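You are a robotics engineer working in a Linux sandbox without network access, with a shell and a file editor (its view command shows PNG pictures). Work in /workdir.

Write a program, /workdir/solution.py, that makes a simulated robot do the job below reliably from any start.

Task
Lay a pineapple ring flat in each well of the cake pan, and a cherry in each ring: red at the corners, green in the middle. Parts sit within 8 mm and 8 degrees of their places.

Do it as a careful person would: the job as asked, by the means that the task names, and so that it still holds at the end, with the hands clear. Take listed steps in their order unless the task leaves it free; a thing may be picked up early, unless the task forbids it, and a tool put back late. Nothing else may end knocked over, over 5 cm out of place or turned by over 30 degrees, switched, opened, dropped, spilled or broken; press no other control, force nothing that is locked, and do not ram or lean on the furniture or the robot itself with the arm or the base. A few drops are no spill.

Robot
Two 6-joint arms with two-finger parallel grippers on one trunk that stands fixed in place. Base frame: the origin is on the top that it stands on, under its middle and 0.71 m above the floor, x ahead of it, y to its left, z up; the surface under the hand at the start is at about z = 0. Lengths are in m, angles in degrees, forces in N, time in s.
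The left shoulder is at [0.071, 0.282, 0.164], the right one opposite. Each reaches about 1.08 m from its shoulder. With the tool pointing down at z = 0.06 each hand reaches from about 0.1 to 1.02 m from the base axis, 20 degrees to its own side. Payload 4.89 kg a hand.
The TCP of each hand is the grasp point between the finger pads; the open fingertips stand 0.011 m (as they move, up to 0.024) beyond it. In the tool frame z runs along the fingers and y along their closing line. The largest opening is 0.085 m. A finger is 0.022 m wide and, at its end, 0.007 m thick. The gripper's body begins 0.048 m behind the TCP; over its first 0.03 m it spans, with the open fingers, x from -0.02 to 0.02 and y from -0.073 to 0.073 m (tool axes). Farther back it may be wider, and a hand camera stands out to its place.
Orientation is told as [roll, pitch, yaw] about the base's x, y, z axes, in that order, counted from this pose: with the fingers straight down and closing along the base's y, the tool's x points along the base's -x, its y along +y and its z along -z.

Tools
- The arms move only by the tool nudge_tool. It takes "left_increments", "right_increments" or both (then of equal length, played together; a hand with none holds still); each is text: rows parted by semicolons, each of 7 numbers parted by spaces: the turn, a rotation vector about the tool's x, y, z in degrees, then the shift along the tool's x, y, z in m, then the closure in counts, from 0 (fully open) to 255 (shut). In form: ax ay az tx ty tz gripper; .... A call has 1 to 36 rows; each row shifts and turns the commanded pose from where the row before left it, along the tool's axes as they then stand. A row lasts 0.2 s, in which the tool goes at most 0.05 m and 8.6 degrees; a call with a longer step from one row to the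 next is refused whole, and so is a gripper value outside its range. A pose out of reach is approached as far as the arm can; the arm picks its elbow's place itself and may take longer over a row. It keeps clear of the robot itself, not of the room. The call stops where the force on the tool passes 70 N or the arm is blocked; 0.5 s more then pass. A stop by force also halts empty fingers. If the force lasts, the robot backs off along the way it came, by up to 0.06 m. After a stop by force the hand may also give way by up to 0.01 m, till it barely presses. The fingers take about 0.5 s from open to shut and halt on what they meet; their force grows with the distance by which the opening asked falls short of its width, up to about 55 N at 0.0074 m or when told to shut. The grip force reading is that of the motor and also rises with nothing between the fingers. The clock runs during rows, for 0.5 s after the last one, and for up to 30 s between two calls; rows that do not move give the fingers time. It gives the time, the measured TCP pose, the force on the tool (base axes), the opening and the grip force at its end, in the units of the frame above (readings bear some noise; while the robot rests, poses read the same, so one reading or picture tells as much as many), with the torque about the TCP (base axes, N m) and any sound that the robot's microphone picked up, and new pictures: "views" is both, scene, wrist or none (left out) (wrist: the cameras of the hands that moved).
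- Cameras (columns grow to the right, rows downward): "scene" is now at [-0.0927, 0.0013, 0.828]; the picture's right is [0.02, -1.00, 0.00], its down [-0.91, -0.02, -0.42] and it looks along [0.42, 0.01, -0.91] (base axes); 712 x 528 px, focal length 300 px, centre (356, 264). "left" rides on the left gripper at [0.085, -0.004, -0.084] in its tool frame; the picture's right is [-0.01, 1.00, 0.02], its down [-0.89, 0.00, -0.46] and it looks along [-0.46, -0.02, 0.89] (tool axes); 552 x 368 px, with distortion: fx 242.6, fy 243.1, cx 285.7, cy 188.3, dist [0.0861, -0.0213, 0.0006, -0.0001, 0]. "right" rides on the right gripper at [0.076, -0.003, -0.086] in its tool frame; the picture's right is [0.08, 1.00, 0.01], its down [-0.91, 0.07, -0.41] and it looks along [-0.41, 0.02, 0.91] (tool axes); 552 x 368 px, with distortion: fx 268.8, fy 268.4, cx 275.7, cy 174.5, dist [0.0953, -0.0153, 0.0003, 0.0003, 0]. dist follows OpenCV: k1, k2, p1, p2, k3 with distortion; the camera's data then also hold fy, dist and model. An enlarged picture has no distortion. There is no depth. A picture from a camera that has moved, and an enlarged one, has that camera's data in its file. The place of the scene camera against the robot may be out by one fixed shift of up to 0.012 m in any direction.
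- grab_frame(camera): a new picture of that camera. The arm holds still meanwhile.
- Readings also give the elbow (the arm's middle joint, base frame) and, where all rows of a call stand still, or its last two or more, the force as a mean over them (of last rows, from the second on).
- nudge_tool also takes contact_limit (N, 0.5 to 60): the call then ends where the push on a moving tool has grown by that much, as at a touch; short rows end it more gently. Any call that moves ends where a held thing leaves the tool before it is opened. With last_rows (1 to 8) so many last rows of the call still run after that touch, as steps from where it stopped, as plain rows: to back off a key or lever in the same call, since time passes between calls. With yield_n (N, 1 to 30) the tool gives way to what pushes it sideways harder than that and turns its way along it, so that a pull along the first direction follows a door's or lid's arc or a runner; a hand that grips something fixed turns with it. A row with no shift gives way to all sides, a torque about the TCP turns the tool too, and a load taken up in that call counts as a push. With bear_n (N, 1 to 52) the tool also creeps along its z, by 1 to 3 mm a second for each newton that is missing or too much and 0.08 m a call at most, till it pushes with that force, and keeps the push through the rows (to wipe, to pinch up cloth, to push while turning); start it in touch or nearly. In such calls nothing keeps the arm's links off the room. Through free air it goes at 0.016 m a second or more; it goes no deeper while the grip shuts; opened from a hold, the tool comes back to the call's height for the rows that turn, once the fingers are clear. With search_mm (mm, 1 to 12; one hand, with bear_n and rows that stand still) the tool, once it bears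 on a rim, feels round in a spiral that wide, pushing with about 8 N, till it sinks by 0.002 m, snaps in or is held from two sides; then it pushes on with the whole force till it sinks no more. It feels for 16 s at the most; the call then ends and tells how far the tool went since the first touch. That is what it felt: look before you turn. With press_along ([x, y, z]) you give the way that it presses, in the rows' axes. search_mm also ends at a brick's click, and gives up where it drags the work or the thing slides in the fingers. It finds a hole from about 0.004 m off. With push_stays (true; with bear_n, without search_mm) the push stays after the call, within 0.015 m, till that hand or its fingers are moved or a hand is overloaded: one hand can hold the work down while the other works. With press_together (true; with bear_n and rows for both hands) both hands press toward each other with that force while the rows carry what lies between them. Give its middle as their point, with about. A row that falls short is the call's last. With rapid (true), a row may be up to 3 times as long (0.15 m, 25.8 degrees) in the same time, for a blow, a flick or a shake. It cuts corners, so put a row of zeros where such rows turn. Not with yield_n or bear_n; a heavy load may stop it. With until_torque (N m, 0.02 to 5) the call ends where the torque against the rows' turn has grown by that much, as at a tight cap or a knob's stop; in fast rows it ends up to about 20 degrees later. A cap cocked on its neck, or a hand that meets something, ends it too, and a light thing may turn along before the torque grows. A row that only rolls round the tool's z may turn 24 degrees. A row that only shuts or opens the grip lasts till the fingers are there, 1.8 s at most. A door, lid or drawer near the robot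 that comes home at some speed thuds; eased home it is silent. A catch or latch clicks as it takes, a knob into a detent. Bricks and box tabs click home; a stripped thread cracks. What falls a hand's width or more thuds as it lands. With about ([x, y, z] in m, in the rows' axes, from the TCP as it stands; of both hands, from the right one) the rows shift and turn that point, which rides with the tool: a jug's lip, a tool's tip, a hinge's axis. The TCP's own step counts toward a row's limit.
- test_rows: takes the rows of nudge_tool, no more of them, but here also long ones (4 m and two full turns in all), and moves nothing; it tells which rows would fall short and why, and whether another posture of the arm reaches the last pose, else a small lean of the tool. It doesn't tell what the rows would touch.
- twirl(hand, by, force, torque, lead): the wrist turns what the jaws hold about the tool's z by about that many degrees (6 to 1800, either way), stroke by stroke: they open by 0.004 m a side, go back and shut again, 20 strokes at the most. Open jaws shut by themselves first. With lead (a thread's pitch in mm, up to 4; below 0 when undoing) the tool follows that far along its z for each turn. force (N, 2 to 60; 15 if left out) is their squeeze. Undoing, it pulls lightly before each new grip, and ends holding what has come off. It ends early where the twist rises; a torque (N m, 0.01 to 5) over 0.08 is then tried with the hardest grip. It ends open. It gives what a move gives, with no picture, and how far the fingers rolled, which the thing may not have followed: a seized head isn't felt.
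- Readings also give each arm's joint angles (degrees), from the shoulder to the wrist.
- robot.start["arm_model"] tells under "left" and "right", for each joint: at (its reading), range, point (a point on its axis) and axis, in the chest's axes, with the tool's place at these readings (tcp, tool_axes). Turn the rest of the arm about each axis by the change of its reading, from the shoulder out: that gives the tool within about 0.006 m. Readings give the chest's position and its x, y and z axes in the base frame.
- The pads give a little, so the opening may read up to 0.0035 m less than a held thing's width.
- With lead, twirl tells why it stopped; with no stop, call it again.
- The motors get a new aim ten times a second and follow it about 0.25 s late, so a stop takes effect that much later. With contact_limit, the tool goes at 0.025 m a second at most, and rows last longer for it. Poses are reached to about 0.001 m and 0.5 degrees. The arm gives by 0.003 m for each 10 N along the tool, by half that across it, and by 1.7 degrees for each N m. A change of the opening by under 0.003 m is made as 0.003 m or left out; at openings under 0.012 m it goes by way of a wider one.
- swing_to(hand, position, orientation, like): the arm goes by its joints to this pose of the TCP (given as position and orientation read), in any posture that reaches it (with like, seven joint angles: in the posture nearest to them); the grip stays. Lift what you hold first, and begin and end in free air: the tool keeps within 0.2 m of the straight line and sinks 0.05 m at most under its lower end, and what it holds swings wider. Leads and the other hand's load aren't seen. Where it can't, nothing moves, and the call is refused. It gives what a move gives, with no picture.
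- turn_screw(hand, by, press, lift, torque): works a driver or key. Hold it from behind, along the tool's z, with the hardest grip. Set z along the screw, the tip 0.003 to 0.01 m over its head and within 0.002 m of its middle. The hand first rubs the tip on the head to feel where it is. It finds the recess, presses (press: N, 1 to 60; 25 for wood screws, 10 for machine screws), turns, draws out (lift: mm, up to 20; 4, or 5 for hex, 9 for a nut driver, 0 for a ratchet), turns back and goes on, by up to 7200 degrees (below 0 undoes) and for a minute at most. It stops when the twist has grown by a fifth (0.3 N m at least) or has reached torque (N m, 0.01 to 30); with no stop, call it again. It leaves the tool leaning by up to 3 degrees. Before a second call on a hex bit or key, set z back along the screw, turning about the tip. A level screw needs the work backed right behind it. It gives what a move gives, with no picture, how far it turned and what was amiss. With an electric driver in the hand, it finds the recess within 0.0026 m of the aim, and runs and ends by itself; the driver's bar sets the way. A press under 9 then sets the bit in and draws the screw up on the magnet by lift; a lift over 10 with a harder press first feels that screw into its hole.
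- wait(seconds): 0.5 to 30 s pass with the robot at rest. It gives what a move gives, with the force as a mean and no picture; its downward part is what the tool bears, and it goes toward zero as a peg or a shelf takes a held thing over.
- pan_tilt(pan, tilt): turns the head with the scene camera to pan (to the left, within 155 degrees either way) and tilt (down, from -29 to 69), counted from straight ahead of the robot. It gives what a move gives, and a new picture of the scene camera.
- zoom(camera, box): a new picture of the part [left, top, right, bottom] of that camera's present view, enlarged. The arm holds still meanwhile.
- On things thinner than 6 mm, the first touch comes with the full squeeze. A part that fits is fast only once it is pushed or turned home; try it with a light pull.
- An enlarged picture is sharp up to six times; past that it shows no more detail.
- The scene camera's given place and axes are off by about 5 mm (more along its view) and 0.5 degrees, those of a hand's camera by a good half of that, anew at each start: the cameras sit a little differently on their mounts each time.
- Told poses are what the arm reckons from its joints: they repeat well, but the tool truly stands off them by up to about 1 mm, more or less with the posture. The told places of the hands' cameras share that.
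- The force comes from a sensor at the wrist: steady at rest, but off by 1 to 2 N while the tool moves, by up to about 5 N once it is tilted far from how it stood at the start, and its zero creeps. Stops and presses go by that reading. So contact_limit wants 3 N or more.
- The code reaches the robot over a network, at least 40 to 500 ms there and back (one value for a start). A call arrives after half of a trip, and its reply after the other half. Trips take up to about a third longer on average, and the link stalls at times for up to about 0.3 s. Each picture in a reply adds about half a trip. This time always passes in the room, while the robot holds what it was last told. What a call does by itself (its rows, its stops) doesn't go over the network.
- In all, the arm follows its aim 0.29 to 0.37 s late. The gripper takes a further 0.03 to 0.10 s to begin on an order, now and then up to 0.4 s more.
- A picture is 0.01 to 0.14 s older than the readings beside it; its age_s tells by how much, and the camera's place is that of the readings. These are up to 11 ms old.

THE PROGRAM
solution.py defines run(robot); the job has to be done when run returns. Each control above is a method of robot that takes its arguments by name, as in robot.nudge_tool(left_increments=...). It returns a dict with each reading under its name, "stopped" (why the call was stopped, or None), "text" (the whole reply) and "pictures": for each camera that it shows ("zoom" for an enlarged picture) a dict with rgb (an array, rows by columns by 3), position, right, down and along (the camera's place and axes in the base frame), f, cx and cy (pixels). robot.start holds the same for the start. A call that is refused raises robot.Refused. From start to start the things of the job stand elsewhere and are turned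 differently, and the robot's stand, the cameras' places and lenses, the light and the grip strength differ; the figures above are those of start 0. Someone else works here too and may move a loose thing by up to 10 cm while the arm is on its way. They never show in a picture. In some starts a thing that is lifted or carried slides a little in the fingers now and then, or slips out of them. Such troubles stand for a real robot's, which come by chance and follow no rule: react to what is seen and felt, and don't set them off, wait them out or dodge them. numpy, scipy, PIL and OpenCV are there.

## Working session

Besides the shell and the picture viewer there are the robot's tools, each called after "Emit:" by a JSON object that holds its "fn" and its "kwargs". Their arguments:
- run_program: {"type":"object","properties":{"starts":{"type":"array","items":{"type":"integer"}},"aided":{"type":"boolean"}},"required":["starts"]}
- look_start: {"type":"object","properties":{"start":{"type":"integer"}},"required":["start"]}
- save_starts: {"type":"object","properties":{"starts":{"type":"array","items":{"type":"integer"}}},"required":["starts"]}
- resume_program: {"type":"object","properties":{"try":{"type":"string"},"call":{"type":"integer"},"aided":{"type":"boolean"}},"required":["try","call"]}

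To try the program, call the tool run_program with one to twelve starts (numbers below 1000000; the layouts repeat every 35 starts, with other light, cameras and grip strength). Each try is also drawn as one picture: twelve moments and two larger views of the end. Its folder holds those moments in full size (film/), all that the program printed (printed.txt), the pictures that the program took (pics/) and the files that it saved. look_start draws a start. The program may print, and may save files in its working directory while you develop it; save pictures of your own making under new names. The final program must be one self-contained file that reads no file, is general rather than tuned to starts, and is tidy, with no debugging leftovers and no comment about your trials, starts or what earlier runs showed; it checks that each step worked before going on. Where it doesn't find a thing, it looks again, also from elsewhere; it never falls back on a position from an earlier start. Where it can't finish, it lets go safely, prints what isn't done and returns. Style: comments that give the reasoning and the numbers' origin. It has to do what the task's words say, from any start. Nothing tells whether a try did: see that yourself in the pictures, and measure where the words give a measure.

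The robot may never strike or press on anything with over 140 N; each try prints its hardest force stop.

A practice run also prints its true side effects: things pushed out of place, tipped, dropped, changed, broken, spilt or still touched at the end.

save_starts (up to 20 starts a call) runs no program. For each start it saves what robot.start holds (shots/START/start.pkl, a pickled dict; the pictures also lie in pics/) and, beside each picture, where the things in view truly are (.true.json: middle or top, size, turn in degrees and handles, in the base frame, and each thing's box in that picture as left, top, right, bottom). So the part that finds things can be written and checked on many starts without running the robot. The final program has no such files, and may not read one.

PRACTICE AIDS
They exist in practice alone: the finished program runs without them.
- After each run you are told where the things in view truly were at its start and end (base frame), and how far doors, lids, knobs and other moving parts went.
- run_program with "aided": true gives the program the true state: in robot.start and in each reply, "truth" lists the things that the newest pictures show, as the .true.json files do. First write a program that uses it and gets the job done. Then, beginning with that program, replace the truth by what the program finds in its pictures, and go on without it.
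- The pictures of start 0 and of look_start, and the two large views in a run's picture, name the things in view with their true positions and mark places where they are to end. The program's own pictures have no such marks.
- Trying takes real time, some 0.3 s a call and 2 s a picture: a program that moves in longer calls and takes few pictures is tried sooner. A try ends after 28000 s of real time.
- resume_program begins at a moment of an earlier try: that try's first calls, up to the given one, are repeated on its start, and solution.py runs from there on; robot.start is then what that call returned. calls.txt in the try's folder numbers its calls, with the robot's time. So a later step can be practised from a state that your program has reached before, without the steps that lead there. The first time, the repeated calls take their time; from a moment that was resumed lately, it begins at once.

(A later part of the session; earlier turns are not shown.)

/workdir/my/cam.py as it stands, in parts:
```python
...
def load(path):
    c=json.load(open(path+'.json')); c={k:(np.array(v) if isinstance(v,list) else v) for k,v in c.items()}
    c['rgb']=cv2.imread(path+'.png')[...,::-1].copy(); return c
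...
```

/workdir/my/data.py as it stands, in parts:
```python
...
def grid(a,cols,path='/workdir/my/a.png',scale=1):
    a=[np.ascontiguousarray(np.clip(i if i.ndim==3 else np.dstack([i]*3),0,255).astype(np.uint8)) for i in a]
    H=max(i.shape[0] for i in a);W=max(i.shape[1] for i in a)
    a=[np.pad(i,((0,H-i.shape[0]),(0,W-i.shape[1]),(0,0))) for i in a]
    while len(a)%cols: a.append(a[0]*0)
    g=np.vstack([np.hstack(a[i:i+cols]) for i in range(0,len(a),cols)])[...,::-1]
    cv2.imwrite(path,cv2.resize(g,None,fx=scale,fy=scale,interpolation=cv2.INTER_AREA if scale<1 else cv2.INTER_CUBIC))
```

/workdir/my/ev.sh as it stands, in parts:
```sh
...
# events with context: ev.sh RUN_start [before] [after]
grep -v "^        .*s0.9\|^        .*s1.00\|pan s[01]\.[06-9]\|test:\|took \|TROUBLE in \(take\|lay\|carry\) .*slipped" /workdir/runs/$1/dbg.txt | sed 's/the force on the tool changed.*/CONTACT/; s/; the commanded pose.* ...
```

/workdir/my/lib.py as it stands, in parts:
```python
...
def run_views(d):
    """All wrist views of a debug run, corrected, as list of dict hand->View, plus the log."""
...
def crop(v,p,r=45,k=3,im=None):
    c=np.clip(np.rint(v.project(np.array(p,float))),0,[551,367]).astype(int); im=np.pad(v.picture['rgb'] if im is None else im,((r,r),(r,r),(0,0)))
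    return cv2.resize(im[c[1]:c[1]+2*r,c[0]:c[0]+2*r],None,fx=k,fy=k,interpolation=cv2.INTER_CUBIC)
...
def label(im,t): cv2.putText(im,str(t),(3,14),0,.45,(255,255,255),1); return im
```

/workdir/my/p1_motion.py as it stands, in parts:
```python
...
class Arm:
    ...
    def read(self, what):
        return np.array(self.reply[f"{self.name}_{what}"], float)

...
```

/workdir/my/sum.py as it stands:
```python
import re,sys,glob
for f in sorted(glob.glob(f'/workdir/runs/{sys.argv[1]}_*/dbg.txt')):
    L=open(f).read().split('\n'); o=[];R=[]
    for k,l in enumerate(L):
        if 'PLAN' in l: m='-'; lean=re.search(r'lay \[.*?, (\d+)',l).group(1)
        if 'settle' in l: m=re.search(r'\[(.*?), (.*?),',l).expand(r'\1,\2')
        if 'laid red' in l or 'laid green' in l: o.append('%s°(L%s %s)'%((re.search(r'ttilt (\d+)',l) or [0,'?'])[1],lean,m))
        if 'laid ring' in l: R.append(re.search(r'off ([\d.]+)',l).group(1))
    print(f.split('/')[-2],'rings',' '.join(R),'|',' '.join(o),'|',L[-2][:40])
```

```bash
cd /workdir/my; ls ../runs/019_start141 ../runs/019_start141/film | head -40; python3 - <<'E'
import pickle
D=pickle.load(open('/workdir/runs/019_start141/dbg.pkl','rb'))
for t in D['log'][-1]['truth'][:3]: print(t)
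E
for d in ../runs/019_*; do s=$(basename $d); echo == $s; grep -B3 "TROUBLE" $d/dbg.txt | grep -v "^ *ring\|^ *red\|^ *green\|^--" | sed 's/the force on the tool changed.*/CONTACT/; s/; the commanded pose.*//' | cut -c1-150; done
```

```text
../runs/019_start141:
calls.txt
dbg.pkl
dbg.txt
film
film.png
pics
printed.txt
solution.py

../runs/019_start141/film:
00_0s.png
01_35s.png
02_62s.png
03_105s.png
04_137s.png
05_178s.png
06_227s.png
07_289s.png
08_372s.png
09_489s.png
10_608s.png
11_726s.png
{'name': 'grey cake pan', 'centre': [0.272, -0.07, 0.01], 'size': [0.335, 0.203, 0.031], 'yaw': -80.0, 'tilt': 0, 'foot_top_z': [-0.006, 0.025]}
{'name': 'pineapple ring', 'centre': [0.303, 0.034, 0.004], 'size': [0.058, 0.058, 0.013], 'yaw': 98.0, 'tilt': 0, 'foot_top_z': [-0.002, 0.011]}
{'name': 'pineapple ring', 'centre': [0.224, -0.079, 0.004], 'size': [0.058, 0.058, 0.013], 'yaw': 145.0, 'tilt': 0, 'foot_top_z': [-0.002, 0.011]}
== 019_start141
  54.5   touch None F [ 0.1 -0.1  0.8] miss [-0.1, 0.3, -0.3] lean 0.0 depth 29.5
  57.1 TROUBLE in calibrate_camera pic 9 the pan is not where it was
 271.3   laid ring [225.2, -79.2, 3.7] r29.7 h12.1 tilt0.0 s1.00 err [1.2, -0.2, -0.3] ttilt 0 off 1.1 seat 3
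 271.3 PLAN ring well 2 left take [0.342, 0.322, 0.066, -120.0, 10.0] lay [-120.0, 10.0] aside -3.0 clr 10.0 tests 28
 277.0   seen pic 43 ring [339.6, 322.4, 2.7] r30.3 h13.1 tilt8.8 s0.53 err [-0.4, 0.4, -1.3] ttilt 0
 279.1 TROUBLE in find_again pic 44 a pineapple ring is not where it was
== 019_start144
 353.9   seen pic 50 ring [246.1, 115.5, 6.0] r25.8 h12.4 tilt0.0 s1.00 err [1.1, -0.5, -0.0] ttilt 0
 353.9   laid ring [246.1, 115.5, 6.0] r25.8 h12.4 tilt0.0 s1.00 err [1.1, -0.5, -0.0] ttilt 0 off 3.1 seat 5
 359.1 PLAN red well 5 right take [0.359, -0.279, 0.075, 45.0, 0.0] lay [45.0, 0.0] aside 0.0 clr 10.0 tests 32
 364.9 TROUBLE in find_again pic 51 a red cherry is not where it was
 693.6   seen pic 94 ring [239.2, 31.4, 6.0] r25.9 h12.4 tilt0.0 s1.00 err [0.2, 0.4, -0.0] ttilt 0
 696.1   held pic 95 green [238.3, 28.8, 30.9] r12.0 h18.2 tilt0.0 s0.92 err [-1.7, -2.2, -1.1] ttilt 0 in hand [-3.2, 0.2, 21.2] F 1.8
 696.1      pan s0.88 pan [280.7, 29.2, 27.7] yaw87.0 pitch85.3 err [-0.3, 0.2, -0.3]
 696.1 TROUBLE in find_again pic 95 a pineapple ring is not where it was
 696.1 TROUBLE in lay pic 95 a pineapple ring is not where it was
== 019_start145
 493.2   seen pic 72 ring [294.8, -105.5, 2.1] r27.0 h11.5 tilt0.0 s1.00 err [0.8, 0.5, 0.1] ttilt 0
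 495.4   held pic 73 red [292.4, -107.6, 24.8] r12.4 h16.9 tilt0.0 s0.86 err [-1.6, -2.6, -0.2] ttilt 0 in hand [-2.6, -0.2, 20.7] F 0.8
 495.4      pan s0.96 pan [315.5, -9.0, 22.3] yaw51.1 pitch89.4 err [0.5, -1.0, 0.3]
 495.4 TROUBLE in find_again pic 73 a pineapple ring is not where it was
 495.4 TROUBLE in lay pic 73 a pineapple ring is not where it was
 613.0   seen pic 86 ring [294.9, -105.4, 2.1] r27.0 h11.6 tilt0.0 s1.00 err [0.9, 0.6, 0.1] ttilt 0
 615.2   held pic 87 red [292.0, -106.9, 25.2] r12.4 h16.9 tilt0.0 s0.92 err [-3.0, -0.9, -0.8] ttilt 0 in hand [-2.5, 0.5, 21.2] F 0.9
 615.2      pan s0.85 pan [315.6, -9.0, 22.3] yaw51.1 pitch89.4 err [0.6, -1.0, 0.3]
 615.2 TROUBLE in find_again pic 87 a pineapple ring is not where it was
 615.2 TROUBLE in lay pic 87 a pineapple ring is not where it was
== 019_start146
 751.4   seen pic 95 ring [275.4, -73.7, 6.3] r31.5 h11.1 tilt0.0 s0.68 err [-0.6, -0.7, 0.3] ttilt 0
 754.0   held pic 96 green [275.3, -74.2, 28.7] r8.0 h16.3 tilt0.0 s0.00 err [-1.7, -3.2, -0.3] ttilt 0 in hand [-2.7, -1.6, 22.5] F 1.1
 754.0      pan s1.00 pan [311.3, -35.6, 25.8] yaw137.0 pitch98.8 err [0.3, 0.4, -0.2]
 754.0 TROUBLE in find_again pic 96 a pineapple ring is not where it was
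 754.0 TROUBLE in lay pic 96 a pineapple ring is not where it was
== 019_start148
 407.8   seen pic 60 ring [322.9, -39.7, 4.2] r26.7 h10.8 tilt0.0 s0.89 err [-0.1, -0.7, 1.2] ttilt 0
 410.0   held pic 61 red [319.4, -41.6, 26.8] r13.1 h15.8 tilt0.0 s0.92 err [-2.6, -1.6, -1.2] ttilt 0 in hand [-0.6, 0.3, 19.4] F 1.4
 410.0      pan s0.78 pan [270.6, -122.7, 23.1] yaw82.4 pitch88.7 err [-0.4, 0.3, 0.1]
 410.0 TROUBLE in find_again pic 61 a pineapple ring is not where it was
 410.0 TROUBLE in lay pic 61 a pineapple ring is not where it was
== 019_start150
  54.3   touch None F [-1.6 -0.6  0.9] miss [-0.1, -0.6, 0.3] lean 0.0 depth 29.5
  56.9 TROUBLE in calibrate_camera pic 9 the pan is not where it was
== 019_start151
 481.0   seen pic 66 ring [208.9, -170.2, 1.9] r30.6 h12.5 tilt0.0 s1.00 err [-2.1, -0.2, -1.1] ttilt 0
 483.4   held pic 67 red [208.1, -169.9, 26.8] r9.0 h18.3 tilt0.0 s0.70 err [-4.9, 1.1, -1.2] ttilt 0 in hand [-2.5, -0.5, 22.1] F 1.1
 483.4      pan s0.80 pan [299.7, -109.2, 23.8] yaw8.1 pitch96.5 err [-1.3, 0.8, -0.2]
 483.4 TROUBLE in find_again pic 67 a pineapple ring is not where it was
 483.4 TROUBLE in lay pic 67 a pineapple ring is not where it was
== 019_start152
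== 019_start153
 514.0   seen pic 78 ring [273.9, -135.6, 4.9] r26.8 h12.2 tilt0.0 s1.00 err [0.9, -0.6, -1.1] ttilt 0
 516.0   held pic 79 green [270.6, -137.3, 29.2] r12.3 h17.8 tilt0.0 s0.93 err [-2.4, -2.3, -0.8] ttilt 0 in hand [-2.8, -0.5, 20.2] F 0.5
 516.0      pan s0.79 pan [313.4, -145.3, 26.2] yaw79.3 pitch87.7 err [-0.6, 0.7, -0.8]
 516.0 TROUBLE in find_again pic 79 a pineapple ring is not where it was
 516.0 TROUBLE in lay pic 79 a pineapple ring is not where it was
== 019_start154
 488.2   laid red [388.7, -17.6, 8.8] r9.3 h16.9 tilt0.0 s0.00 err [1.7, 0.4, -0.2] ttilt 0 off 1.1 seat 0
 488.2 PLAN red well 1 right take [0.296, -0.313, 0.074, 15.0, 10.0] lay [15.0, 10.0] aside -3.0 clr 10.0 tests 41
 492.9   seen pic 69 red [294.3, -312.9, 8.8] r8.8 h16.9 tilt0.0 s1.00 err [0.3, 0.1, -0.2] ttilt 0
 495.0 TROUBLE in find_again pic 70 a red cherry is not where it was
== 019_start155
 499.6      pan s0.99 pan [239.5, -97.1, 25.5] yaw32.6 pitch92.0 err [0.5, 0.9, -0.5]
 499.6   laid red [341.7, -87.0, 7.3] r9.8 h17.5 tilt0.0 s0.00 err [-0.3, -1.0, -0.7] ttilt 8 off 0.7 seat 4
 499.6 PLAN red well 0 right take [0.364, -0.321, 0.075, 45.0, 0.0] lay [45.0, 0.0] aside 0.0 clr 10.0 tests 41
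 503.7 TROUBLE in find_again pic 69 a red cherry is not where it was
== 019_start156
```

```bash
cd /workdir/my; cat data.py | head -30; cat > t15.py <<'E'
from lib import *
ims=[]
for d,i,p in [('019_start144',95,(239,31,12)),('019_start145',73,(294,-105,8)),('019_start146',96,(276,-73,12)),('019_start148',61,(323,-39,9)),('019_start151',67,(211,-170,9)),('019_start153',79,(273,-135,11)),('019_start141',44,(340,322,10)),('019_start154',70,(294,-313,9))]:
    D,get=run_views(d)
    for k in (i-1,i):
        v=get(k); im=v.picture['rgb'].copy()
        e=cv2.Canny(v.clear*255,50,100)>0; im[e]=(0,255,255)
        ims.append(label(crop(v,np.array(p)/1e3,r=80,k=2,im=im),f'{d[-3:]} {k}'))
cv2.imwrite('a.png',np.vstack([np.hstack(ims[k:k+4]) for k in range(0,16,4)])[...,::-1])
E
python3 t15.py
```

```text
import pickle,glob,json,numpy as np,cv2
def logs(pattern='008'):
    for f in sorted(glob.glob(f'/workdir/runs/{pattern}_start*/log.pkl'),key=lambda f:int(f.split('start')[1].split('/')[0])):
        yield int(f.split('start')[1].split('/')[0]),pickle.load(open(f,'rb'))
def truth(log):
    T={}
    for _,_,r in log:
        t=r.get('truth') or []
        for a in (t['things'] if isinstance(t,dict) else t): T[a['name'],tuple(a['centre'])]=a
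    return list(T.values())
def grid(a,cols,path='/workdir/my/a.png',scale=1):
    a=[np.ascontiguousarray(np.clip(i if i.ndim==3 else np.dstack([i]*3),0,255).astype(np.uint8)) for i in a]
    H=max(i.shape[0] for i in a);W=max(i.shape[1] for i in a)
    a=[np.pad(i,((0,H-i.shape[0]),(0,W-i.shape[1]),(0,0))) for i in a]
    while len(a)%cols: a.append(a[0]*0)
    g=np.vstack([np.hstack(a[i:i+cols]) for i in range(0,len(a),cols)])[...,::-1]
    cv2.imwrite(path,cv2.resize(g,None,fx=scale,fy=scale,interpolation=cv2.INTER_AREA if scale<1 else cv2.INTER_CUBIC))
```

View /workdir/my/a.png

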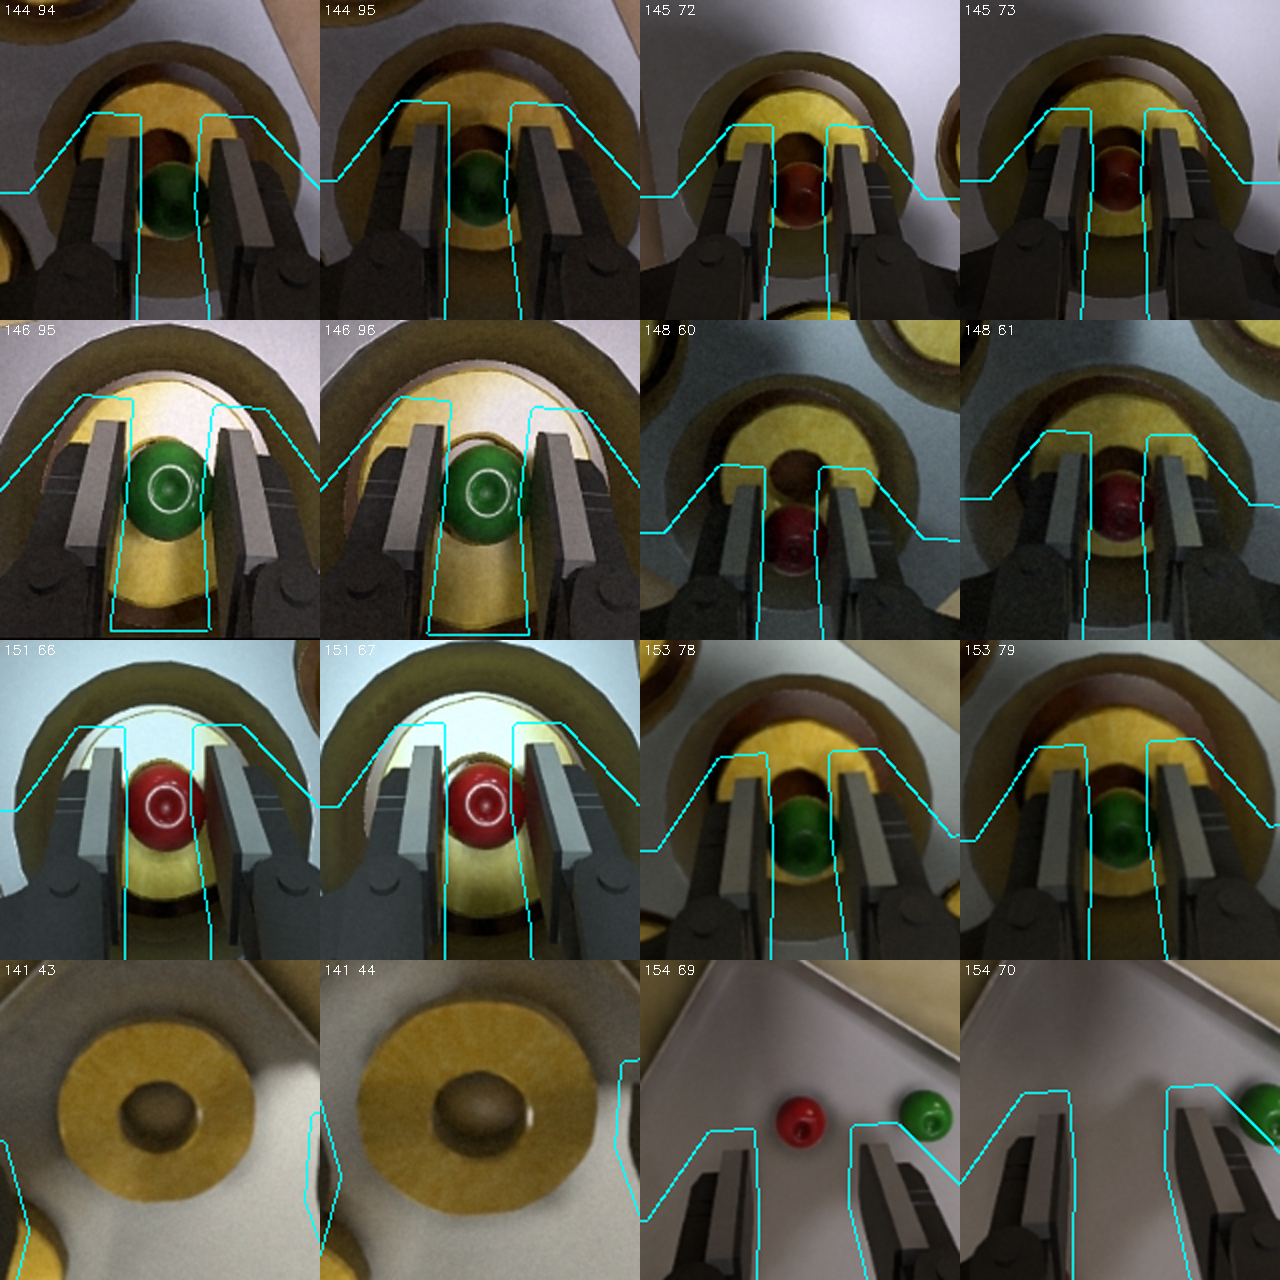

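```bash
cd /workdir/my; python3 sum.py 019; grep -v "^ *ring\|^ *red\|^ *green\|pan s\|seen pic\|held pic\|touch\|grip\|settle" ../runs/019_start146/dbg.txt | sed 's/the force on the tool changed.*/CONTACT/' | grep -v CONTACT | cut -c1-170; cat > fin.py <<'E'
"""End state from the last truth of aided debug runs."""
import pickle,sys,glob,numpy as np
for f in sorted(glob.glob(f'/workdir/runs/{sys.argv[1]}_*/dbg.pkl')):
    D=pickle.load(open(f,'rb')); T={}
    for r in D['log'][-4:]:
        for t in r.get('truth') or []: T[t['name'],tuple(np.round(t['centre'],2))]=t
    T=list(T.values()); pan=[t for t in T if 'pan' in t['name']]
    if not pan: print(f,'no pan'); continue
    pan=pan[0]; p=pan['size'][0]/3.466; a=np.radians(pan['yaw']); R=np.array([[np.cos(a),np.sin(a)],[-np.sin(a),np.cos(a)]])
    W=np.array(pan['centre'][:2])+np.array([(i,j) for i in (-1,0,1) for j in (-.5,.5)])*p@R
    o=[]
    for n,ws in (('pineapple ring',range(6)),('red cherry',(0,1,4,5)),('green cherry',(2,3))):
        P=[t for t in T if t['name']==n]; s=[]
        for w in ws:
            t=min(P,key=lambda t:np.linalg.norm(W[w]-t['centre'][:2])) if P else None
            s.append('%.1f/%d'%(1e3*np.linalg.norm(W[w]-t['centre'][:2]),t['tilt']) if t else '-')
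        o.append(' '.join(s))
    print(f.split('/')[-2][4:],' | '.join(o))
E
python3 fin.py 019
```

```text
019_start141 rings 1.7 2.9 1.1 1.8 1.9 0.8 | 0°(L10 -0.0,-0.1) 0°(L0 -0.7,-0.3) 15°(L10 0.1,0.3) 0°(L10 0.1,-0.1) 0°(L0 -0.5,-0.1) 0°(L0 -0.9,0.1) |  726.1 cpu 84 wall 856 pics 112
019_start144 rings 2.6 1.7 1.3 1.9 1.1 3.1 | 34°(L10 -0.1,-0.4) 0°(L0 0.5,-0.5) 0°(L20 0.2,-0.3) 0°(L10 -0.4,0.2) 0°(L10 -0.1,-0.4) 0°(L20 -0.5,-0.3) |  856.7 cpu 97 wall 993 pics 115
019_start145 rings 1.8 2.0 0.4 0.3 0.4 1.3 | 0°(L10 0.2,-0.2) 0°(L10 -0.6,-0.2) 0°(L0 -0.7,-0.5) 0°(L10 0.3,0.0) 0°(L0 -0.3,-0.4) 7°(L30 0.5,0.8) |  865.2 cpu 103 wall 1028 pics 119
019_start146 rings 0.6 0.9 0.9 0.8 0.2 1.6 | 0°(L10 0.2,0.5) 14°(L10 0.3,0.3) 0°(L30 0.6,-0.3) 8°(L20 0.4,0.2) 6°(L10 0.3,0.1) 0°(L10 -0.2,-0.0) | 1156.0 cpu 161 wall 1318 pics 139
019_start148 rings 2.9 2.5 1.6 1.1 2.8 1.5 | 0°(L0 0.3,-0.2) 17°(L30 -0.1,0.0) 7°(L20 0.1,0.2) 0°(L10 -0.1,0.4) 12°(L10 -0.2,-0.0) 0°(L20 0.1,0.0) |  768.7 cpu 65 wall 859 pics 105
019_start150 rings 2.1 0.7 0.7 0.8 0.6 1.6 | 0°(L0 0.0,0.4) 0°(L0 -0.3,0.1) 0°(L0 -0.4,-0.0) 0°(L0 0.1,0.1) 0°(L0 0.1,-0.0) 0°(L0 0.2,0.1) |  655.8 cpu 54 wall 806 pics 101
019_start151 rings 1.2 1.2 1.1 2.7 0.9 0.8 | 0°(L40 0.1,-0.0) 0°(L0 0.1,0.0) 0°(L40 -0.2,0.4) 0°(L0 -0.1,0.1) 0°(L10 -0.0,0.4) 0°(L0 0.5,-0.0) |  798.1 cpu 70 wall 943 pics 105
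019_start152 rings 1.0 2.4 2.2 0.4 1.3 1.1 | 0°(L0 -0.5,0.3) 0°(L10 0.3,-0.0) 0°(L0 0.0,-0.3) 0°(L0 0.2,0.3) 7°(L0 0.3,0.3) 0°(L0 0.2,-0.3) |  706.4 cpu 38 wall 815 pics 91
019_start153 rings 1.1 2.6 3.2 1.1 2.2 2.6 | 0°(L30 -0.1,-0.3) 0°(L0 -0.1,-0.3) 0°(L10 0.5,-1.1) 0°(L20 0.3,-0.7) 34°(L20 0.0,-0.3) 0°(L10 0.3,-0.3) |  706.9 cpu 75 wall 869 pics 105
019_start154 rings 3.4 2.8 0.5 1.6 1.0 0.7 | 0°(L0 0.3,-0.1) 0°(L0 0.2,-0.1) 0°(L0 -0.6,-0.2) 0°(L0 0.1,0.3) 0°(L0 -0.4,-0.2) 7°(L0 -0.7,-0.7) |  753.5 cpu 79 wall 953 pics 102
019_start155 rings 1.7 2.6 2.5 2.1 1.4 1.5 | 10°(L20 -0.5,-0.3) 0°(L0 -0.3,0.0) 8°(L10 0.0,-0.5) 0°(L10 0.2,0.3) 0°(L0 0.1,0.2) 0°(L0 0.4,0.2) |  737.0 cpu 67 wall 901 pics 101
019_start156 rings 1.6 0.2 1.3 1.7 1.9 0.5 | 20°(L0 0.5,0.3) 0°(L0 0.1,0.2) 0°(L10 0.1,0.4) 0°(L10 -0.0,0.0) 0°(L0 -0.4,0.2) 0°(L0 -0.1,0.1) |  656.6 cpu 41 wall 799 pics 91
  64.5 cal right [-2.6, -2.0, -1.4, 0.5, -1.1, -0.3] pan [311.3, -35.2, 26.1] yaw137.3 pitch98.9 err [0.3, 0.8, 0.1] sugar 0.07
 100.5 cal left [-2.4, 0.6, -0.7, 0.1, 1.7, 1.3] pan [309.8, -34.8, 25.4] yaw137.2 pitch98.8 err [-1.2, 1.2, -0.6] sugar 0.08
 100.5 stock depth 27.8 pan [310.6, -35.0, 25.8] yaw137.2 pitch98.8 err [-0.4, 1.0, -0.2] [0.55, 0.712, 0.49] 
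 100.5 PLAN ring well 1 left take [0.255, 0.239, 0.069, -45.0, 10.0] lay [-45.0, 10.0] aside -3.0 clr 10.0 tests 13
 155.8   laid ring [349.2, -139.4, 5.8] r30.4 h11.4 tilt0.0 s1.00 err [-0.8, 0.6, -0.2] ttilt 0 off 0.6 seat 1
 155.8 PLAN ring well 3 left take [0.248, 0.326, 0.071, -60.0, 30.0] lay [-60.0, 30.0] aside -6.0 clr 10.0 tests 16
 199.9   laid ring [275.7, -71.8, 5.9] r30.3 h11.4 tilt0.0 s0.87 err [-0.3, 1.2, -0.1] ttilt 0 off 0.9 seat 3
 199.9 PLAN ring well 0 left take [0.347, 0.247, 0.07, -60.0, 10.0] lay [-60.0, 10.0] aside -3.0 clr 10.0 tests 19
 243.2   laid ring [417.3, -66.6, 5.9] r30.3 h11.3 tilt0.0 s1.00 err [-0.7, 0.4, -0.1] ttilt 0 off 0.9 seat 0
 243.2 PLAN ring well 5 left take [0.34, 0.335, 0.071, -60.0, 30.0] lay [-60.0, 30.0] aside -6.0 clr 10.0 tests 22
 284.6   laid ring [203.9, -3.9, 6.0] r30.3 h11.3 tilt0.0 s0.83 err [-0.1, 1.1, -0.0] ttilt 0 off 0.8 seat 5
 284.6 PLAN ring well 2 left take [0.44, 0.256, 0.069, -60.0, 10.0] lay [-60.0, 10.0] aside -3.0 clr 10.0 tests 25
 330.2   laid ring [344.3, 1.7, 6.0] r30.3 h11.3 tilt0.0 s1.00 err [-0.7, 0.7, -0.0] ttilt 0 off 0.2 seat 2
 330.2 PLAN ring well 4 left take [0.431, 0.345, 0.068, -105.0, 30.0] lay [-105.0, 30.0] aside -6.0 clr 10.0 tests 28
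 378.5   laid ring [271.3, 67.9, 6.0] r30.4 h11.3 tilt0.0 s1.00 err [0.3, 0.9, -0.0] ttilt 0 off 1.6 seat 4
 386.0 PLAN red well 4 right take [0.267, -0.32, 0.074, 15.0, 10.0] lay [15.0, 10.0] aside -3.0 clr 10.0 tests 32
 434.6   laid red [272.5, 67.9, 8.9] r10.6 h16.3 tilt0.0 s0.00 err [0.5, -0.1, -0.1] ttilt 0 off 1.1 seat 4
 434.6 PLAN red well 5 right take [0.29, -0.378, 0.074, 30.0, 10.0] lay [30.0, 10.0] aside -3.0 clr 10.0 tests 35
 479.4   laid red [205.4, -4.0, 8.9] r10.6 h16.2 tilt0.0 s0.00 err [0.4, -1.0, -1.1] ttilt 14 off 0.9 seat 5
 479.4 PLAN red well 0 right take [0.187, -0.32, 0.073, 45.0, 30.0] lay [105.0, 30.0] aside -6.0 clr 10.0 tests 38
 526.2   laid red [418.6, -66.5, 8.9] r10.6 h16.2 tilt0.0 s0.00 err [-0.4, -0.5, -0.1] ttilt 0 off 1.0 seat 0
 526.2 PLAN red well 1 right take [0.229, -0.37, 0.073, 30.0, 20.0] lay [30.0, 20.0] aside -6.0 clr 10.0 tests 41
 573.2   laid red [350.3, -139.9, 8.9] r10.6 h16.2 tilt0.0 s0.00 err [-0.7, -0.9, -1.1] ttilt 8 off 0.9 seat 1
 573.2 PLAN green well 2 right take [0.301, -0.341, 0.074, 30.0, 10.0] lay [30.0, 10.0] aside -3.0 clr 10.0 tests 44
 616.3   laid green [345.4, 1.8, 8.9] r10.6 h16.3 tilt0.0 s0.00 err [2.4, 1.8, -1.1] ttilt 6 off 1.1 seat 2
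 616.3   test: right hand would fall short: row 7, 8 (row 7: the arm would meet the robot's body; short by 0.007 m and 0.0 degrees; another posture of the arm reache
 616.3   test: right hand would fall short: row 7, 8 (row 7: the arm would meet the robot's body; short by 0.007 m and 0.0 degrees; another posture of the arm reache
 616.3   test: right hand would fall short: row 6, 7 (row 6: the arm would meet the robot's body; short by 0.007 m and 0.0 degrees; another posture of the arm reache
 616.3   test: right hand would fall short: row 6, 7 (row 6: the arm would meet the robot's body; short by 0.007 m and 0.0 degrees; another posture of the arm reache
 616.3   test: right hand would fall short: row 7, 8 (row 7: the arm would meet the robot's body; short by 0.007 m and 0.0 degrees; another posture of the arm reache
 616.3   test: right hand would fall short: row 7 (row 7: the arm would meet the robot's body; short by 0.004 m and 0.0 degrees; another posture of the arm reaches t
 616.3   test: right hand would fall short: row 6 (row 6: the arm would meet the robot's body; short by 0.004 m and 0.0 degrees; another posture of the arm reaches t
 616.3   test: right hand would fall short: row 6 (row 6: the arm would meet the robot's body; short by 0.004 m and 0.0 degrees; another posture of the arm reaches t
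 616.3   test: right hand would fall short: row 6 (row 6: the arm would meet the robot's body; short by 0.004 m and 0.0 degrees; another posture of the arm reaches t
 616.3   test: right hand would fall short: row 4, 6, 7, 8, 9, 10, 11, 12, 13, 14 (row 4: the arm would meet the robot's body; short by 0.012 m and 0.0 degrees; anot
 616.3   test: right hand would fall short: row 4, 6, 7, 8, 9, 10, 11, 12, 13, 14 (row 4: the arm would meet the robot's body; short by 0.012 m and 1.0 degrees; anot
 616.3   test: right hand would fall short: row 4, 6, 7, 8, 9, 10, 11, 12, 13, 14 (row 4: the arm would meet the robot's body; short by 0.012 m and 2.0 degrees; anot
 616.3   test: right hand would fall short: row 3, 5, 6, 7, 8, 11, 12 (row 3: the arm would meet the robot's body; short by 0.011 m and 0.0 degrees; another posture 
 616.3   test: right hand would fall short: row 4, 6, 7, 8, 9, 12, 13 (row 4: the arm would meet the robot's body; short by 0.009 m and 1.0 degrees; another posture 
 628.1 PLAN green well 3 left take [0.179, -0.386, 0.072, 15.0, 40.0] lay [30.0, 40.0] aside -6.0 clr 10.0 tests 62
 700.9 inspect pic 91 
 700.9 stock depth 25.0 pan [310.0, -34.7, 25.8] yaw137.2 pitch98.8 err [-1.0, 1.3, -0.2] [0.553, 0.709, 0.487] 
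 721.6 PLAN green well 3 right take [0.177, -0.382, 0.075, 30.0, 40.0] lay [30.0, 40.0] aside -6.0 clr 10.0 tests 70
 754.0 TROUBLE in find_again pic 96 a pineapple ring is not where it was
 754.0 TROUBLE in lay pic 96 a pineapple ring is not where it was
 830.6 inspect pic 105 
 830.6 stock depth 25.0 pan [310.0, -34.9, 25.8] yaw137.2 pitch98.8 err [-1.0, 1.1, -0.2] [0.55, 0.712, 0.484] 
 851.3   test: right hand would fall short: row 7 (row 7: the arm would meet the robot's body; short by 0.004 m and 0.0 degrees; another posture of the arm reaches t
 851.3   test: right hand would fall short: row 7 (row 7: the arm would meet the robot's body; short by 0.004 m and 0.0 degrees; another posture of the arm reaches t
 851.3   test: right hand would fall short: row 7, 8 (row 7: the arm would meet the robot's body; short by 0.004 m and 0.0 degrees; another posture of the arm reache
 851.3   test: right hand would fall short: row 7 (row 7: the arm would meet the robot's body; short by 0.004 m and 0.0 degrees; another posture of the arm reaches t
 851.3   test: right hand would fall short: row 7 (row 7: the arm would meet the robot's body; short by 0.004 m and 0.0 degrees; another posture of the arm reaches t
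 851.3   test: right hand would fall short: row 4, 5, 6, 7, 8, 9, 10, 11, 12, 13, 14 (row 4: the arm would meet the robot's body; short by 0.006 m and 0.0 degrees; n
 851.3   test: right hand would fall short: row 4, 5, 6, 7, 8, 9, 10, 11, 12, 13, 14 (row 4: the arm would meet the robot's body; short by 0.006 m and 1.0 degrees; n
 851.3   test: right hand would fall short: row 4, 5, 6, 7, 8, 9, 10, 11, 12, 13, 14 (row 4: the arm would meet the robot's body; short by 0.007 m and 0.0 degrees; n
 851.3   test: right hand would fall short: row 4, 5, 6, 7, 8, 9, 10, 11, 12, 13, 14 (row 4: the arm would meet the robot's body; short by 0.006 m and 0.0 degrees; n
 851.3   test: right hand would fall short: row 4, 6, 7, 8, 9, 10, 11, 12, 13, 14 (row 4: the arm would meet the robot's body; short by 0.007 m and 1.0 degrees; no c
 851.3 PLAN green well 3 right take [0.177, -0.384, 0.075, 15.0, 40.0] lay [15.0, 40.0] aside -6.0 clr 10.0 tests 90
 926.2 inspect pic 116 
 926.2 stock depth 25.0 pan [309.9, -34.6, 25.8] yaw137.2 pitch98.8 err [-1.1, 1.4, -0.2] [0.559, 0.706, 0.484] 
 946.5   test: right hand would fall short: row 7, 8 (row 7: the arm would meet the robot's body; short by 0.006 m and 0.0 degrees; another posture of the arm reache
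 946.5   test: right hand would fall short: row 7, 8 (row 7: the arm would meet the robot's body; short by 0.006 m and 0.0 degrees; another posture of the arm reache
 946.5   test: right hand would fall short: row 7, 8 (row 7: the arm would meet the robot's body; short by 0.006 m and 0.0 degrees; another posture of the arm reache
 946.5   test: right hand would fall short: row 7, 8 (row 7: the arm would meet the robot's body; short by 0.006 m and 0.0 degrees; another posture of the arm reache
 946.5   test: right hand would fall short: row 7, 8 (row 7: the arm would meet the robot's body; short by 0.006 m and 0.0 degrees; another posture of the arm reache
 946.5 PLAN green well 3 right take [0.176, -0.385, 0.072, 15.0, 40.0] lay [15.0, 40.0] aside -6.0 clr 10.0 tests 103
1052.1 inspect pic 128 
1052.1 stock depth 25.0 pan [309.9, -34.8, 25.8] yaw137.2 pitch98.8 err [-1.1, 1.2, -0.2] [0.556, 0.709, 0.484] 
1072.9 PLAN green well 3 right take [0.287, -0.367, 0.075, 15.0, 10.0] lay [15.0, 10.0] aside -3.0 clr 10.0 tests 112
1121.4   laid green [277.5, -72.1, 8.9] r10.6 h16.3 tilt0.0 s0.00 err [1.5, 0.9, -0.1] ttilt 0 off 0.6 seat 3
1147.1 inspect pic 138 
1156.0 cpu 161 wall 1318 pics 139
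start141 0.9/0 0.5/0 0.7/0 1.5/0 3.0/0 3.4/0 | 0.9/0 1.9/0 1.6/0 2.6/14 | 1.5/0 0.6/0
start144 1.9/0 0.6/0 0.4/0 1.0/0 0.9/0 2.3/0 | 3.1/34 1.5/0 0.9/0 1.1/0 | 0.4/0 1.0/0
start145 0.4/0 1.1/0 1.8/0 0.5/0 2.7/0 1.1/0 | 1.1/0 2.5/0 4.0/0 1.4/0 | 1.8/0 1.1/7
start146 1.2/0 0.8/0 1.0/0 1.6/0 1.5/0 0.3/0 | 2.5/0 1.5/8 0.8/0 1.8/14 | 1.6/6 1.6/0
start148 0.7/0 4.8/0 1.5/0 1.7/0 2.0/0 2.5/0 | 0.7/0 5.5/17 2.0/7 1.5/0 | 1.9/12 2.6/0
start150 1.5/0 1.6/0 1.6/0 1.7/0 2.0/0 2.1/0 | 0.7/0 1.9/0 1.0/0 2.1/0 | 0.9/0 1.1/0
start151 2.0/0 0.5/0 1.4/0 0.7/0 1.5/0 2.9/0 | 2.9/0 0.5/0 1.2/0 3.6/0 | 0.7/0 1.8/0
start152 1.3/0 0.9/0 1.5/0 0.9/0 0.9/0 2.1/0 | 2.3/0 1.3/0 1.4/0 2.1/0 | 2.5/7 1.5/0
start153 2.9/0 1.7/0 3.3/0 0.4/0 2.9/0 1.8/0 | 3.8/0 1.7/0 2.9/0 2.9/0 | 3.3/34 2.1/0
start154 1.7/0 2.8/0 1.5/0 3.3/0 0.9/0 1.7/0 | 0.3/0 3.1/0 0.3/0 0.7/0 | 2.4/0 2.9/7
start155 3.3/0 0.6/0 0.4/0 2.0/0 1.5/0 0.3/0 | 5.1/10 1.5/8 1.5/0 0.8/0 | 1.1/0 2.0/0
start156 1.5/0 0.9/0 1.5/0 2.3/0 2.0/0 1.1/0 | 1.1/0 1.2/20 2.6/0 0.5/0 | 1.6/0 0.7/0
```

```bash
cd /workdir/my; cat > ch.py <<'E'
import re,sys,glob
rows=[]
for f in sorted(glob.glob(f'/workdir/runs/{sys.argv[1]}_*/dbg.txt')):
    L=open(f).read().split('\n')
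    for l in L:
        if 'PLAN' in l: H=[];T=None;lean=re.search(r'lay \[.*?, (\d+)',l).group(1); m='-'; S=[]
        if 'held pic' in l and 'ring' not in l:
            g=re.search(r'pic (\d+).* r([\d.]+) .* s([\d.]+) .*?(?:ttilt (\d+))? in hand \[(.*?), (.*?), (.*?)\]',l); H.append('p%s r%s t%s (%s,%s)'%(g[1],g[2],g[4],g[5],g[6]))
        if 'touch ' in l: T=l.split()[2]
        if 'settle' in l: m=re.search(r'\[(.*?), (.*?),',l).expand(r'\1,\2')
        if 'laid red' in l or 'laid green' in l: rows.append((int((re.search(r'ttilt (\d+)',l) or [0,-1])[1]),f.split('/')[-2][9:],'L'+lean,' | '.join(H[-3:]),'touch',T,m))
rows.sort(key=lambda r:-r[0])
for r in rows[:int(sys.argv[2])]: print(*r)
E
python3 ch.py 019 45
```

```text
34 144 L10 p63 r9.2 t0 (-2.9,-0.1) | p64 r8.9 t0 (-2.7,-0.1) | p65 r9.2 t0 (-2.4,0.3) touch None -0.1,-0.4
34 153 L20 p91 r9.1 t0 (-6.1,-0.4) | p92 r9.3 t0 (-5.5,-0.5) | p93 r9.4 t0 (-5.3,-0.5) touch None 0.0,-0.3
20 156 L0 p53 r11.7 t0 (-0.0,-0.1) | p54 r11.2 t0 (-0.1,-0.5) | p55 r12.4 t0 (-0.4,-0.2) touch None 0.5,0.3
17 148 L30 p73 r9.1 t0 (-5.3,0.3) | p74 r10.5 t0 (-4.1,1.1) | p75 r9.2 t0 (-1.0,0.4) touch None -0.1,0.0
15 141 L10 p86 r10.5 t0 (-3.6,0.1) | p87 r10.8 t0 (-3.5,-0.6) | p88 r13.1 t0 (-6.0,0.1) touch None 0.1,0.3
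14 146 L10 p59 r10.7 t0 (-3.7,0.4) | p60 r10.9 t0 (-3.6,-0.5) | p61 r13.4 t0 (-6.2,0.0) touch None 0.3,0.3
12 148 L10 p91 r9.2 t0 (-4.2,0.2) | p92 r9.2 t0 (-4.0,0.1) | p93 r9.6 t0 (-3.7,0.1) touch None -0.2,-0.0
10 155 L20 p53 r9.5 t0 (-5.8,0.1) | p54 r11.3 t0 (-6.8,0.5) | p55 r11.8 t0 (-3.0,0.4) touch None -0.5,-0.3
8 146 L20 p71 r10.5 t0 (-6.5,0.3) | p72 r10.9 t0 (-6.4,0.3) | p73 r13.0 t0 (-3.8,-0.3) touch None 0.4,0.2
8 155 L10 p65 r9.8 t0 (-3.0,0.4) | p66 r10.4 t0 (-3.3,0.1) | p67 r13.1 t0 (-5.9,0.8) touch None 0.0,-0.5
7 145 L30 p111 r9.1 t0 (-6.3,0.0) | p112 r11.3 t0 (-4.0,0.4) | p113 r12.3 t0 (-3.2,1.1) touch None 0.5,0.8
7 148 L20 p79 r9.1 t0 (-5.9,0.0) | p80 r7.4 t0 (-9.6,-0.1) | p81 r7.4 t0 (-9.6,-0.1) touch None 0.1,0.2
7 152 L0 p77 r10.7 t0 (0.3,0.1) | p78 r10.7 t0 (0.4,0.3) | p79 r11.6 t0 (-0.3,-0.0) touch None 0.3,0.3
7 154 L0 p94 r9.7 t0 (-1.2,0.7) | p95 r9.5 t0 (-1.4,-0.1) | p96 r9.7 t0 (-0.6,0.0) touch None -0.7,-0.7
6 146 L10 p77 r10.7 t0 (-3.6,0.2) | p78 r11.0 t0 (-4.0,0.1) | p79 r13.6 t0 (-6.3,0.4) touch None 0.3,0.1
0 141 L10 p74 r10.3 t0 (-3.2,-0.3) | p75 r10.9 t0 (-3.2,0.0) | p76 r13.1 t0 (-5.7,-0.0) touch None -0.0,-0.1
0 141 L0 p80 r10.4 t0 (0.0,0.3) | p81 r10.3 t0 (0.0,0.2) | p82 r11.8 t0 (-0.5,0.2) touch None -0.7,-0.3
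0 141 L10 p92 r10.5 t0 (-2.5,-0.2) | p93 r10.5 t0 (-2.4,0.1) | p94 r10.6 t0 (-2.5,0.1) touch None 0.1,-0.1
0 141 L0 p98 r10.6 t0 (-0.8,-0.0) | p99 r10.6 t0 (-0.5,-0.1) | p100 r11.5 t0 (-0.5,0.1) touch None -0.5,-0.1
0 141 L0 p104 r10.6 t0 (-0.6,0.3) | p105 r10.4 t0 (-0.0,0.1) | p106 r11.7 t0 (-0.6,0.2) touch None -0.9,0.1
0 144 L0 p69 r9.6 t0 (-0.5,0.5) | p70 r11.3 t0 (-2.5,0.4) | p71 r9.0 t0 (0.9,-0.2) touch None 0.5,-0.5
0 144 L20 p75 r8.8 t0 (-5.9,0.2) | p76 r8.9 t0 (-5.5,0.0) | p77 r9.1 t0 (-5.8,0.2) touch None 0.2,-0.3
0 144 L10 p81 r9.1 t0 (-3.1,0.0) | p82 r8.7 t0 (-2.9,0.1) | p83 r9.2 t0 (-2.8,0.1) touch None -0.4,0.2
0 144 L10 p87 r9.2 t0 (-2.6,0.4) | p88 r9.0 t0 (-2.7,0.3) | p89 r9.4 t0 (-2.3,-0.0) touch None -0.1,-0.4
0 144 L20 p107 r8.9 t0 (-6.0,0.1) | p108 r8.9 t0 (-5.9,-0.0) | p109 r9.1 t0 (-5.7,0.3) touch None -0.5,-0.3
0 145 L10 p53 r9.6 t0 (-2.7,0.2) | p54 r9.4 t0 (-2.0,0.2) | p55 r11.5 t0 (-4.2,0.3) touch None 0.2,-0.2
0 145 L10 p59 r9.6 t0 (-3.8,0.1) | p60 r9.4 t0 (-2.9,0.2) | p61 r9.6 t0 (-2.8,0.4) touch None -0.6,-0.2
0 145 L0 p65 r8.6 t0 (1.3,0.3) | p66 r10.1 t0 (-0.4,-0.1) | p67 r9.4 t0 (0.9,0.0) touch None -0.7,-0.5
0 145 L10 p99 r9.6 t0 (-3.2,-0.0) | p100 r9.3 t0 (-2.8,0.1) | p101 r9.8 t0 (-2.7,-0.3) touch None 0.3,0.0
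0 145 L0 p105 r9.2 t0 (0.8,0.2) | p106 r8.9 t0 (1.1,0.0) | p107 r9.9 t0 (0.7,0.3) touch None -0.3,-0.4
0 146 L10 p53 r10.6 t0 (-3.0,-0.1) | p54 r11.1 t0 (-3.1,0.4) | p55 r10.8 t0 (-2.7,-0.0) touch None 0.2,0.5
0 146 L30 p65 r10.4 t0 (-6.1,0.1) | p66 r10.7 t0 (-6.1,0.4) | p67 r12.1 t0 (-4.8,0.0) touch None 0.6,-0.3
0 146 L10 p131 r10.7 t0 (-3.0,-0.1) | p132 r11.0 t0 (-3.1,0.4) | p133 r10.7 t0 (-3.0,-0.1) touch None -0.2,-0.0
0 148 L0 p53 r9.7 t0 (0.2,0.5) | p54 r9.3 t0 (0.4,0.3) | p55 r10.7 t0 (-0.4,0.4) touch None 0.3,-0.2
0 148 L10 p85 r9.2 t0 (-3.0,0.3) | p86 r8.8 t1 (-2.4,0.8) | p87 r9.7 t1 (-3.0,0.7) touch None -0.1,0.4
0 148 L20 p97 r9.1 t0 (-5.7,0.1) | p98 r9.3 t0 (-5.1,0.2) | p99 r12.0 t0 (-2.6,0.3) touch None 0.1,0.0
0 150 L0 p63 r10.2 t0 (-0.8,-0.1) | p64 r10.1 t0 (-0.6,0.0) | p65 r10.4 t0 (-0.1,0.2) touch None 0.0,0.4
0 150 L0 p69 r10.8 t0 (0.2,0.7) | p70 r12.9 t0 (-2.5,0.4) | p71 r11.3 t0 (-0.3,-0.3) touch None -0.3,0.1
0 150 L0 p75 r10.2 t0 (-0.9,0.1) | p76 r10.0 t0 (-0.8,-0.2) | p77 r10.5 t0 (-0.1,-0.2) touch None -0.4,-0.0
0 150 L0 p81 r10.3 t0 (-0.2,-0.1) | p82 r10.1 t0 (-0.2,0.1) | p83 r10.1 t0 (-1.2,0.0) touch None 0.1,0.1
0 150 L0 p87 r10.3 t0 (-0.7,-0.0) | p88 r10.2 t0 (-0.1,-0.1) | p89 r10.5 t0 (0.1,0.0) touch None 0.1,-0.0
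0 150 L0 p93 r10.3 t0 (0.0,0.2) | p94 r10.1 t0 (0.3,0.1) | p95 r10.6 t0 (0.7,0.3) touch None 0.2,0.1
0 151 L40 p53 r10.0 t0 (-5.2,0.5) | p54 r10.0 t0 (-5.2,0.5) | p55 r8.2 t0 (-8.2,-0.5) touch None 0.1,-0.0
0 151 L0 p59 r10.8 t0 (-0.9,-0.3) | p60 r13.1 t0 (-3.4,-0.7) | p61 r11.1 t0 (-0.6,-0.3) touch None 0.1,0.0
0 151 L40 p79 r9.8 t0 (-5.0,0.2) | p80 r10.1 t0 (-5.1,0.4) | p81 r8.5 t0 (-2.3,-0.3) touch None -0.2,0.4
```

```bash
cd /workdir/my; for a in "144 6[3-6]" "153 9[1-4]" "148 9[1-4]" "154 9[4-7]"; do set -- $a; grep -A14 -m1 "held pic $2 " ../runs/019_start$1/dbg.txt | grep -v "pan s\|PLAN" | head -8| cut -c1-150; done; cat > t15.py <<'E'
from lib import *
ims=[]
for d,i in [('019_start144',65),('019_start153',93),('019_start148',93),('019_start154',96)]:
    D,get=run_views(d); v=get(i); p=v.tcp+v.tool@[-.003,0,.022]
    for k in (i-2,i-1,i,i+1):
        v=get(k); im=v.picture['rgb'].copy(); im=np.clip(im*1.6,0,255).astype(np.uint8)
        q=v.tcp+v.tool@[-.003,0,.026] if k<=i else p-[0,0,.018]
        ims.append(label(crop(v,q,r=55,k=3,im=im),f'{d[-3:]} {k}'))
grid(ims,4)
E
python3 t15.py
```

```text
 466.0   held pic 63 red [280.9, -328.1, 55.9] r9.2 h18.3 tilt0.0 s1.00 err [-0.1, 0.9, -0.1] ttilt 0 in hand [-2.9, -0.1, 19.8] F 1.0
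 471.6   held pic 64 red [241.3, 116.3, 53.1] r8.9 h18.3 tilt0.0 s0.78 err [0.3, 0.3, -0.9] ttilt 0 in hand [-2.7, -0.1, 19.8] F 0.9
 471.6   seen pic 64 ring [245.2, 116.1, 5.9] r26.0 h12.5 tilt0.0 s1.00 err [0.2, 0.1, -0.1] ttilt 0
 474.0   held pic 65 red [244.6, 115.9, 30.9] r9.2 h18.3 tilt0.0 s0.82 err [-0.4, -0.1, -0.1] ttilt 0 in hand [-2.4, 0.3, 19.8] F 1.2
 474.0   seen pic 65 ring [244.7, 116.2, 5.9] r26.2 h12.5 tilt0.0 s1.00 err [-0.3, 0.2, -0.1] ttilt 0
 477.6   touch None F [-0.2  0.5  0.1] miss [-0.1, -0.4, -0.3] lean 10.0 depth 28.1
 477.6   settle miss [-0.1, -0.4, -0.3]
 483.4   laid red [244.7, 116.2, 8.7] r9.1 h18.3 tilt0.0 s0.00 err [-1.3, -0.8, -1.3] ttilt 34 off 2.3 seat 5
 629.2   held pic 91 green [245.7, -373.5, 54.6] r9.1 h17.8 tilt0.0 s1.00 err [0.7, 0.5, -0.4] ttilt 0 in hand [-6.1, -0.4, 19.7] F 2.5
 632.6   held pic 92 green [269.4, -136.7, 51.2] r9.3 h17.8 tilt0.0 s0.89 err [0.4, -0.7, -0.8] ttilt 0 in hand [-5.5, -0.5, 19.9] F 2.2
 632.6   seen pic 92 ring [273.9, -135.3, 4.9] r26.7 h12.2 tilt0.0 s1.00 err [0.9, -0.3, -1.1] ttilt 0
 634.6   held pic 93 green [274.1, -136.2, 29.2] r9.4 h17.8 tilt0.0 s0.94 err [0.1, -0.2, -0.8] ttilt 0 in hand [-5.3, -0.5, 19.9] F 1.9
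 634.6   seen pic 93 ring [273.9, -135.8, 4.9] r26.9 h12.2 tilt0.0 s1.00 err [0.9, -0.8, -1.1] ttilt 0
 637.6   touch None F [-1.3 -0.8  0.9] miss [0.0, -0.3, 0.1] lean 20.0 depth 27.3
 637.6   settle miss [0.0, -0.3, 0.1]
 642.4   laid green [273.9, -135.8, 7.7] r9.4 h17.8 tilt0.0 s0.00 err [0.9, -0.8, -1.3] ttilt 34 off 3.5 seat 3
 670.7   held pic 91 green [315.6, -457.1, 52.2] r9.2 h16.9 tilt0.0 s1.00 err [-0.4, -0.1, -0.8] ttilt 0 in hand [-4.2, 0.2, 20.2] F 1.2
 680.7   held pic 92 green [226.3, -117.7, 48.5] r9.2 h16.9 tilt0.0 s0.94 err [0.3, -0.7, -0.5] ttilt 0 in hand [-4.0, 0.1, 20.2] F 0.9
 680.7   seen pic 92 ring [225.4, -116.0, 2.9] r27.0 h11.6 tilt0.0 s1.00 err [-0.6, -0.0, -0.1] ttilt 0
 683.0   held pic 93 green [225.5, -115.9, 26.4] r9.6 h16.9 tilt0.0 s0.88 err [0.5, 0.1, -1.6] ttilt 0 in hand [-3.7, 0.1, 20.2] F 1.4
 683.0   seen pic 93 ring [225.8, -116.2, 2.9] r27.1 h11.6 tilt0.0 s1.00 err [-0.2, -0.2, -0.1] ttilt 0
 686.2   touch None F [ 0.3  0.9 -0.1] miss [-0.2, -0.0, -0.1] lean 10.0 depth 26.0
 686.2   settle miss [-0.2, -0.0, -0.1]
 691.6   laid green [225.8, -116.2, 5.5] r9.5 h16.9 tilt0.0 s0.00 err [-1.2, -1.2, -1.5] ttilt 12 off 1.4 seat 3
 697.9   held pic 94 green [386.0, -347.0, 55.4] r9.7 h16.9 tilt0.0 s1.00 err [1.0, 0.0, -0.6] ttilt 0 in hand [-1.2, 0.7, 20.2] F 0.8
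 702.6   held pic 95 green [269.1, -53.9, 51.8] r9.5 h16.9 tilt0.0 s1.00 err [1.1, -0.9, -1.2] ttilt 0 in hand [-1.4, -0.1, 20.2] F 1.1
 702.6   seen pic 95 ring [271.1, -55.2, 6.1] r26.6 h11.6 tilt0.0 s1.00 err [1.1, -0.2, 0.1] ttilt 0
 705.0   held pic 96 green [270.3, -54.3, 30.0] r9.7 h16.9 tilt0.0 s0.88 err [0.3, -0.3, -1.0] ttilt 0 in hand [-0.6, 0.0, 20.2] F 0.6
 705.0   seen pic 96 ring [270.8, -55.0, 6.1] r26.4 h11.6 tilt0.0 s1.00 err [0.8, 0.0, 0.1] ttilt 0
 708.7   touch None F [-0.4 -0.8  0.1] miss [0.1, 0.5, 0.8] lean 0.0 depth 26.0
 714.1   settle miss [-0.7, -0.7, 0.7]
 720.0   laid green [270.8, -55.0, 8.8] r9.3 h16.9 tilt0.0 s0.00 err [-0.2, -1.0, -1.2] ttilt 7 off 2.4 seat 3
```

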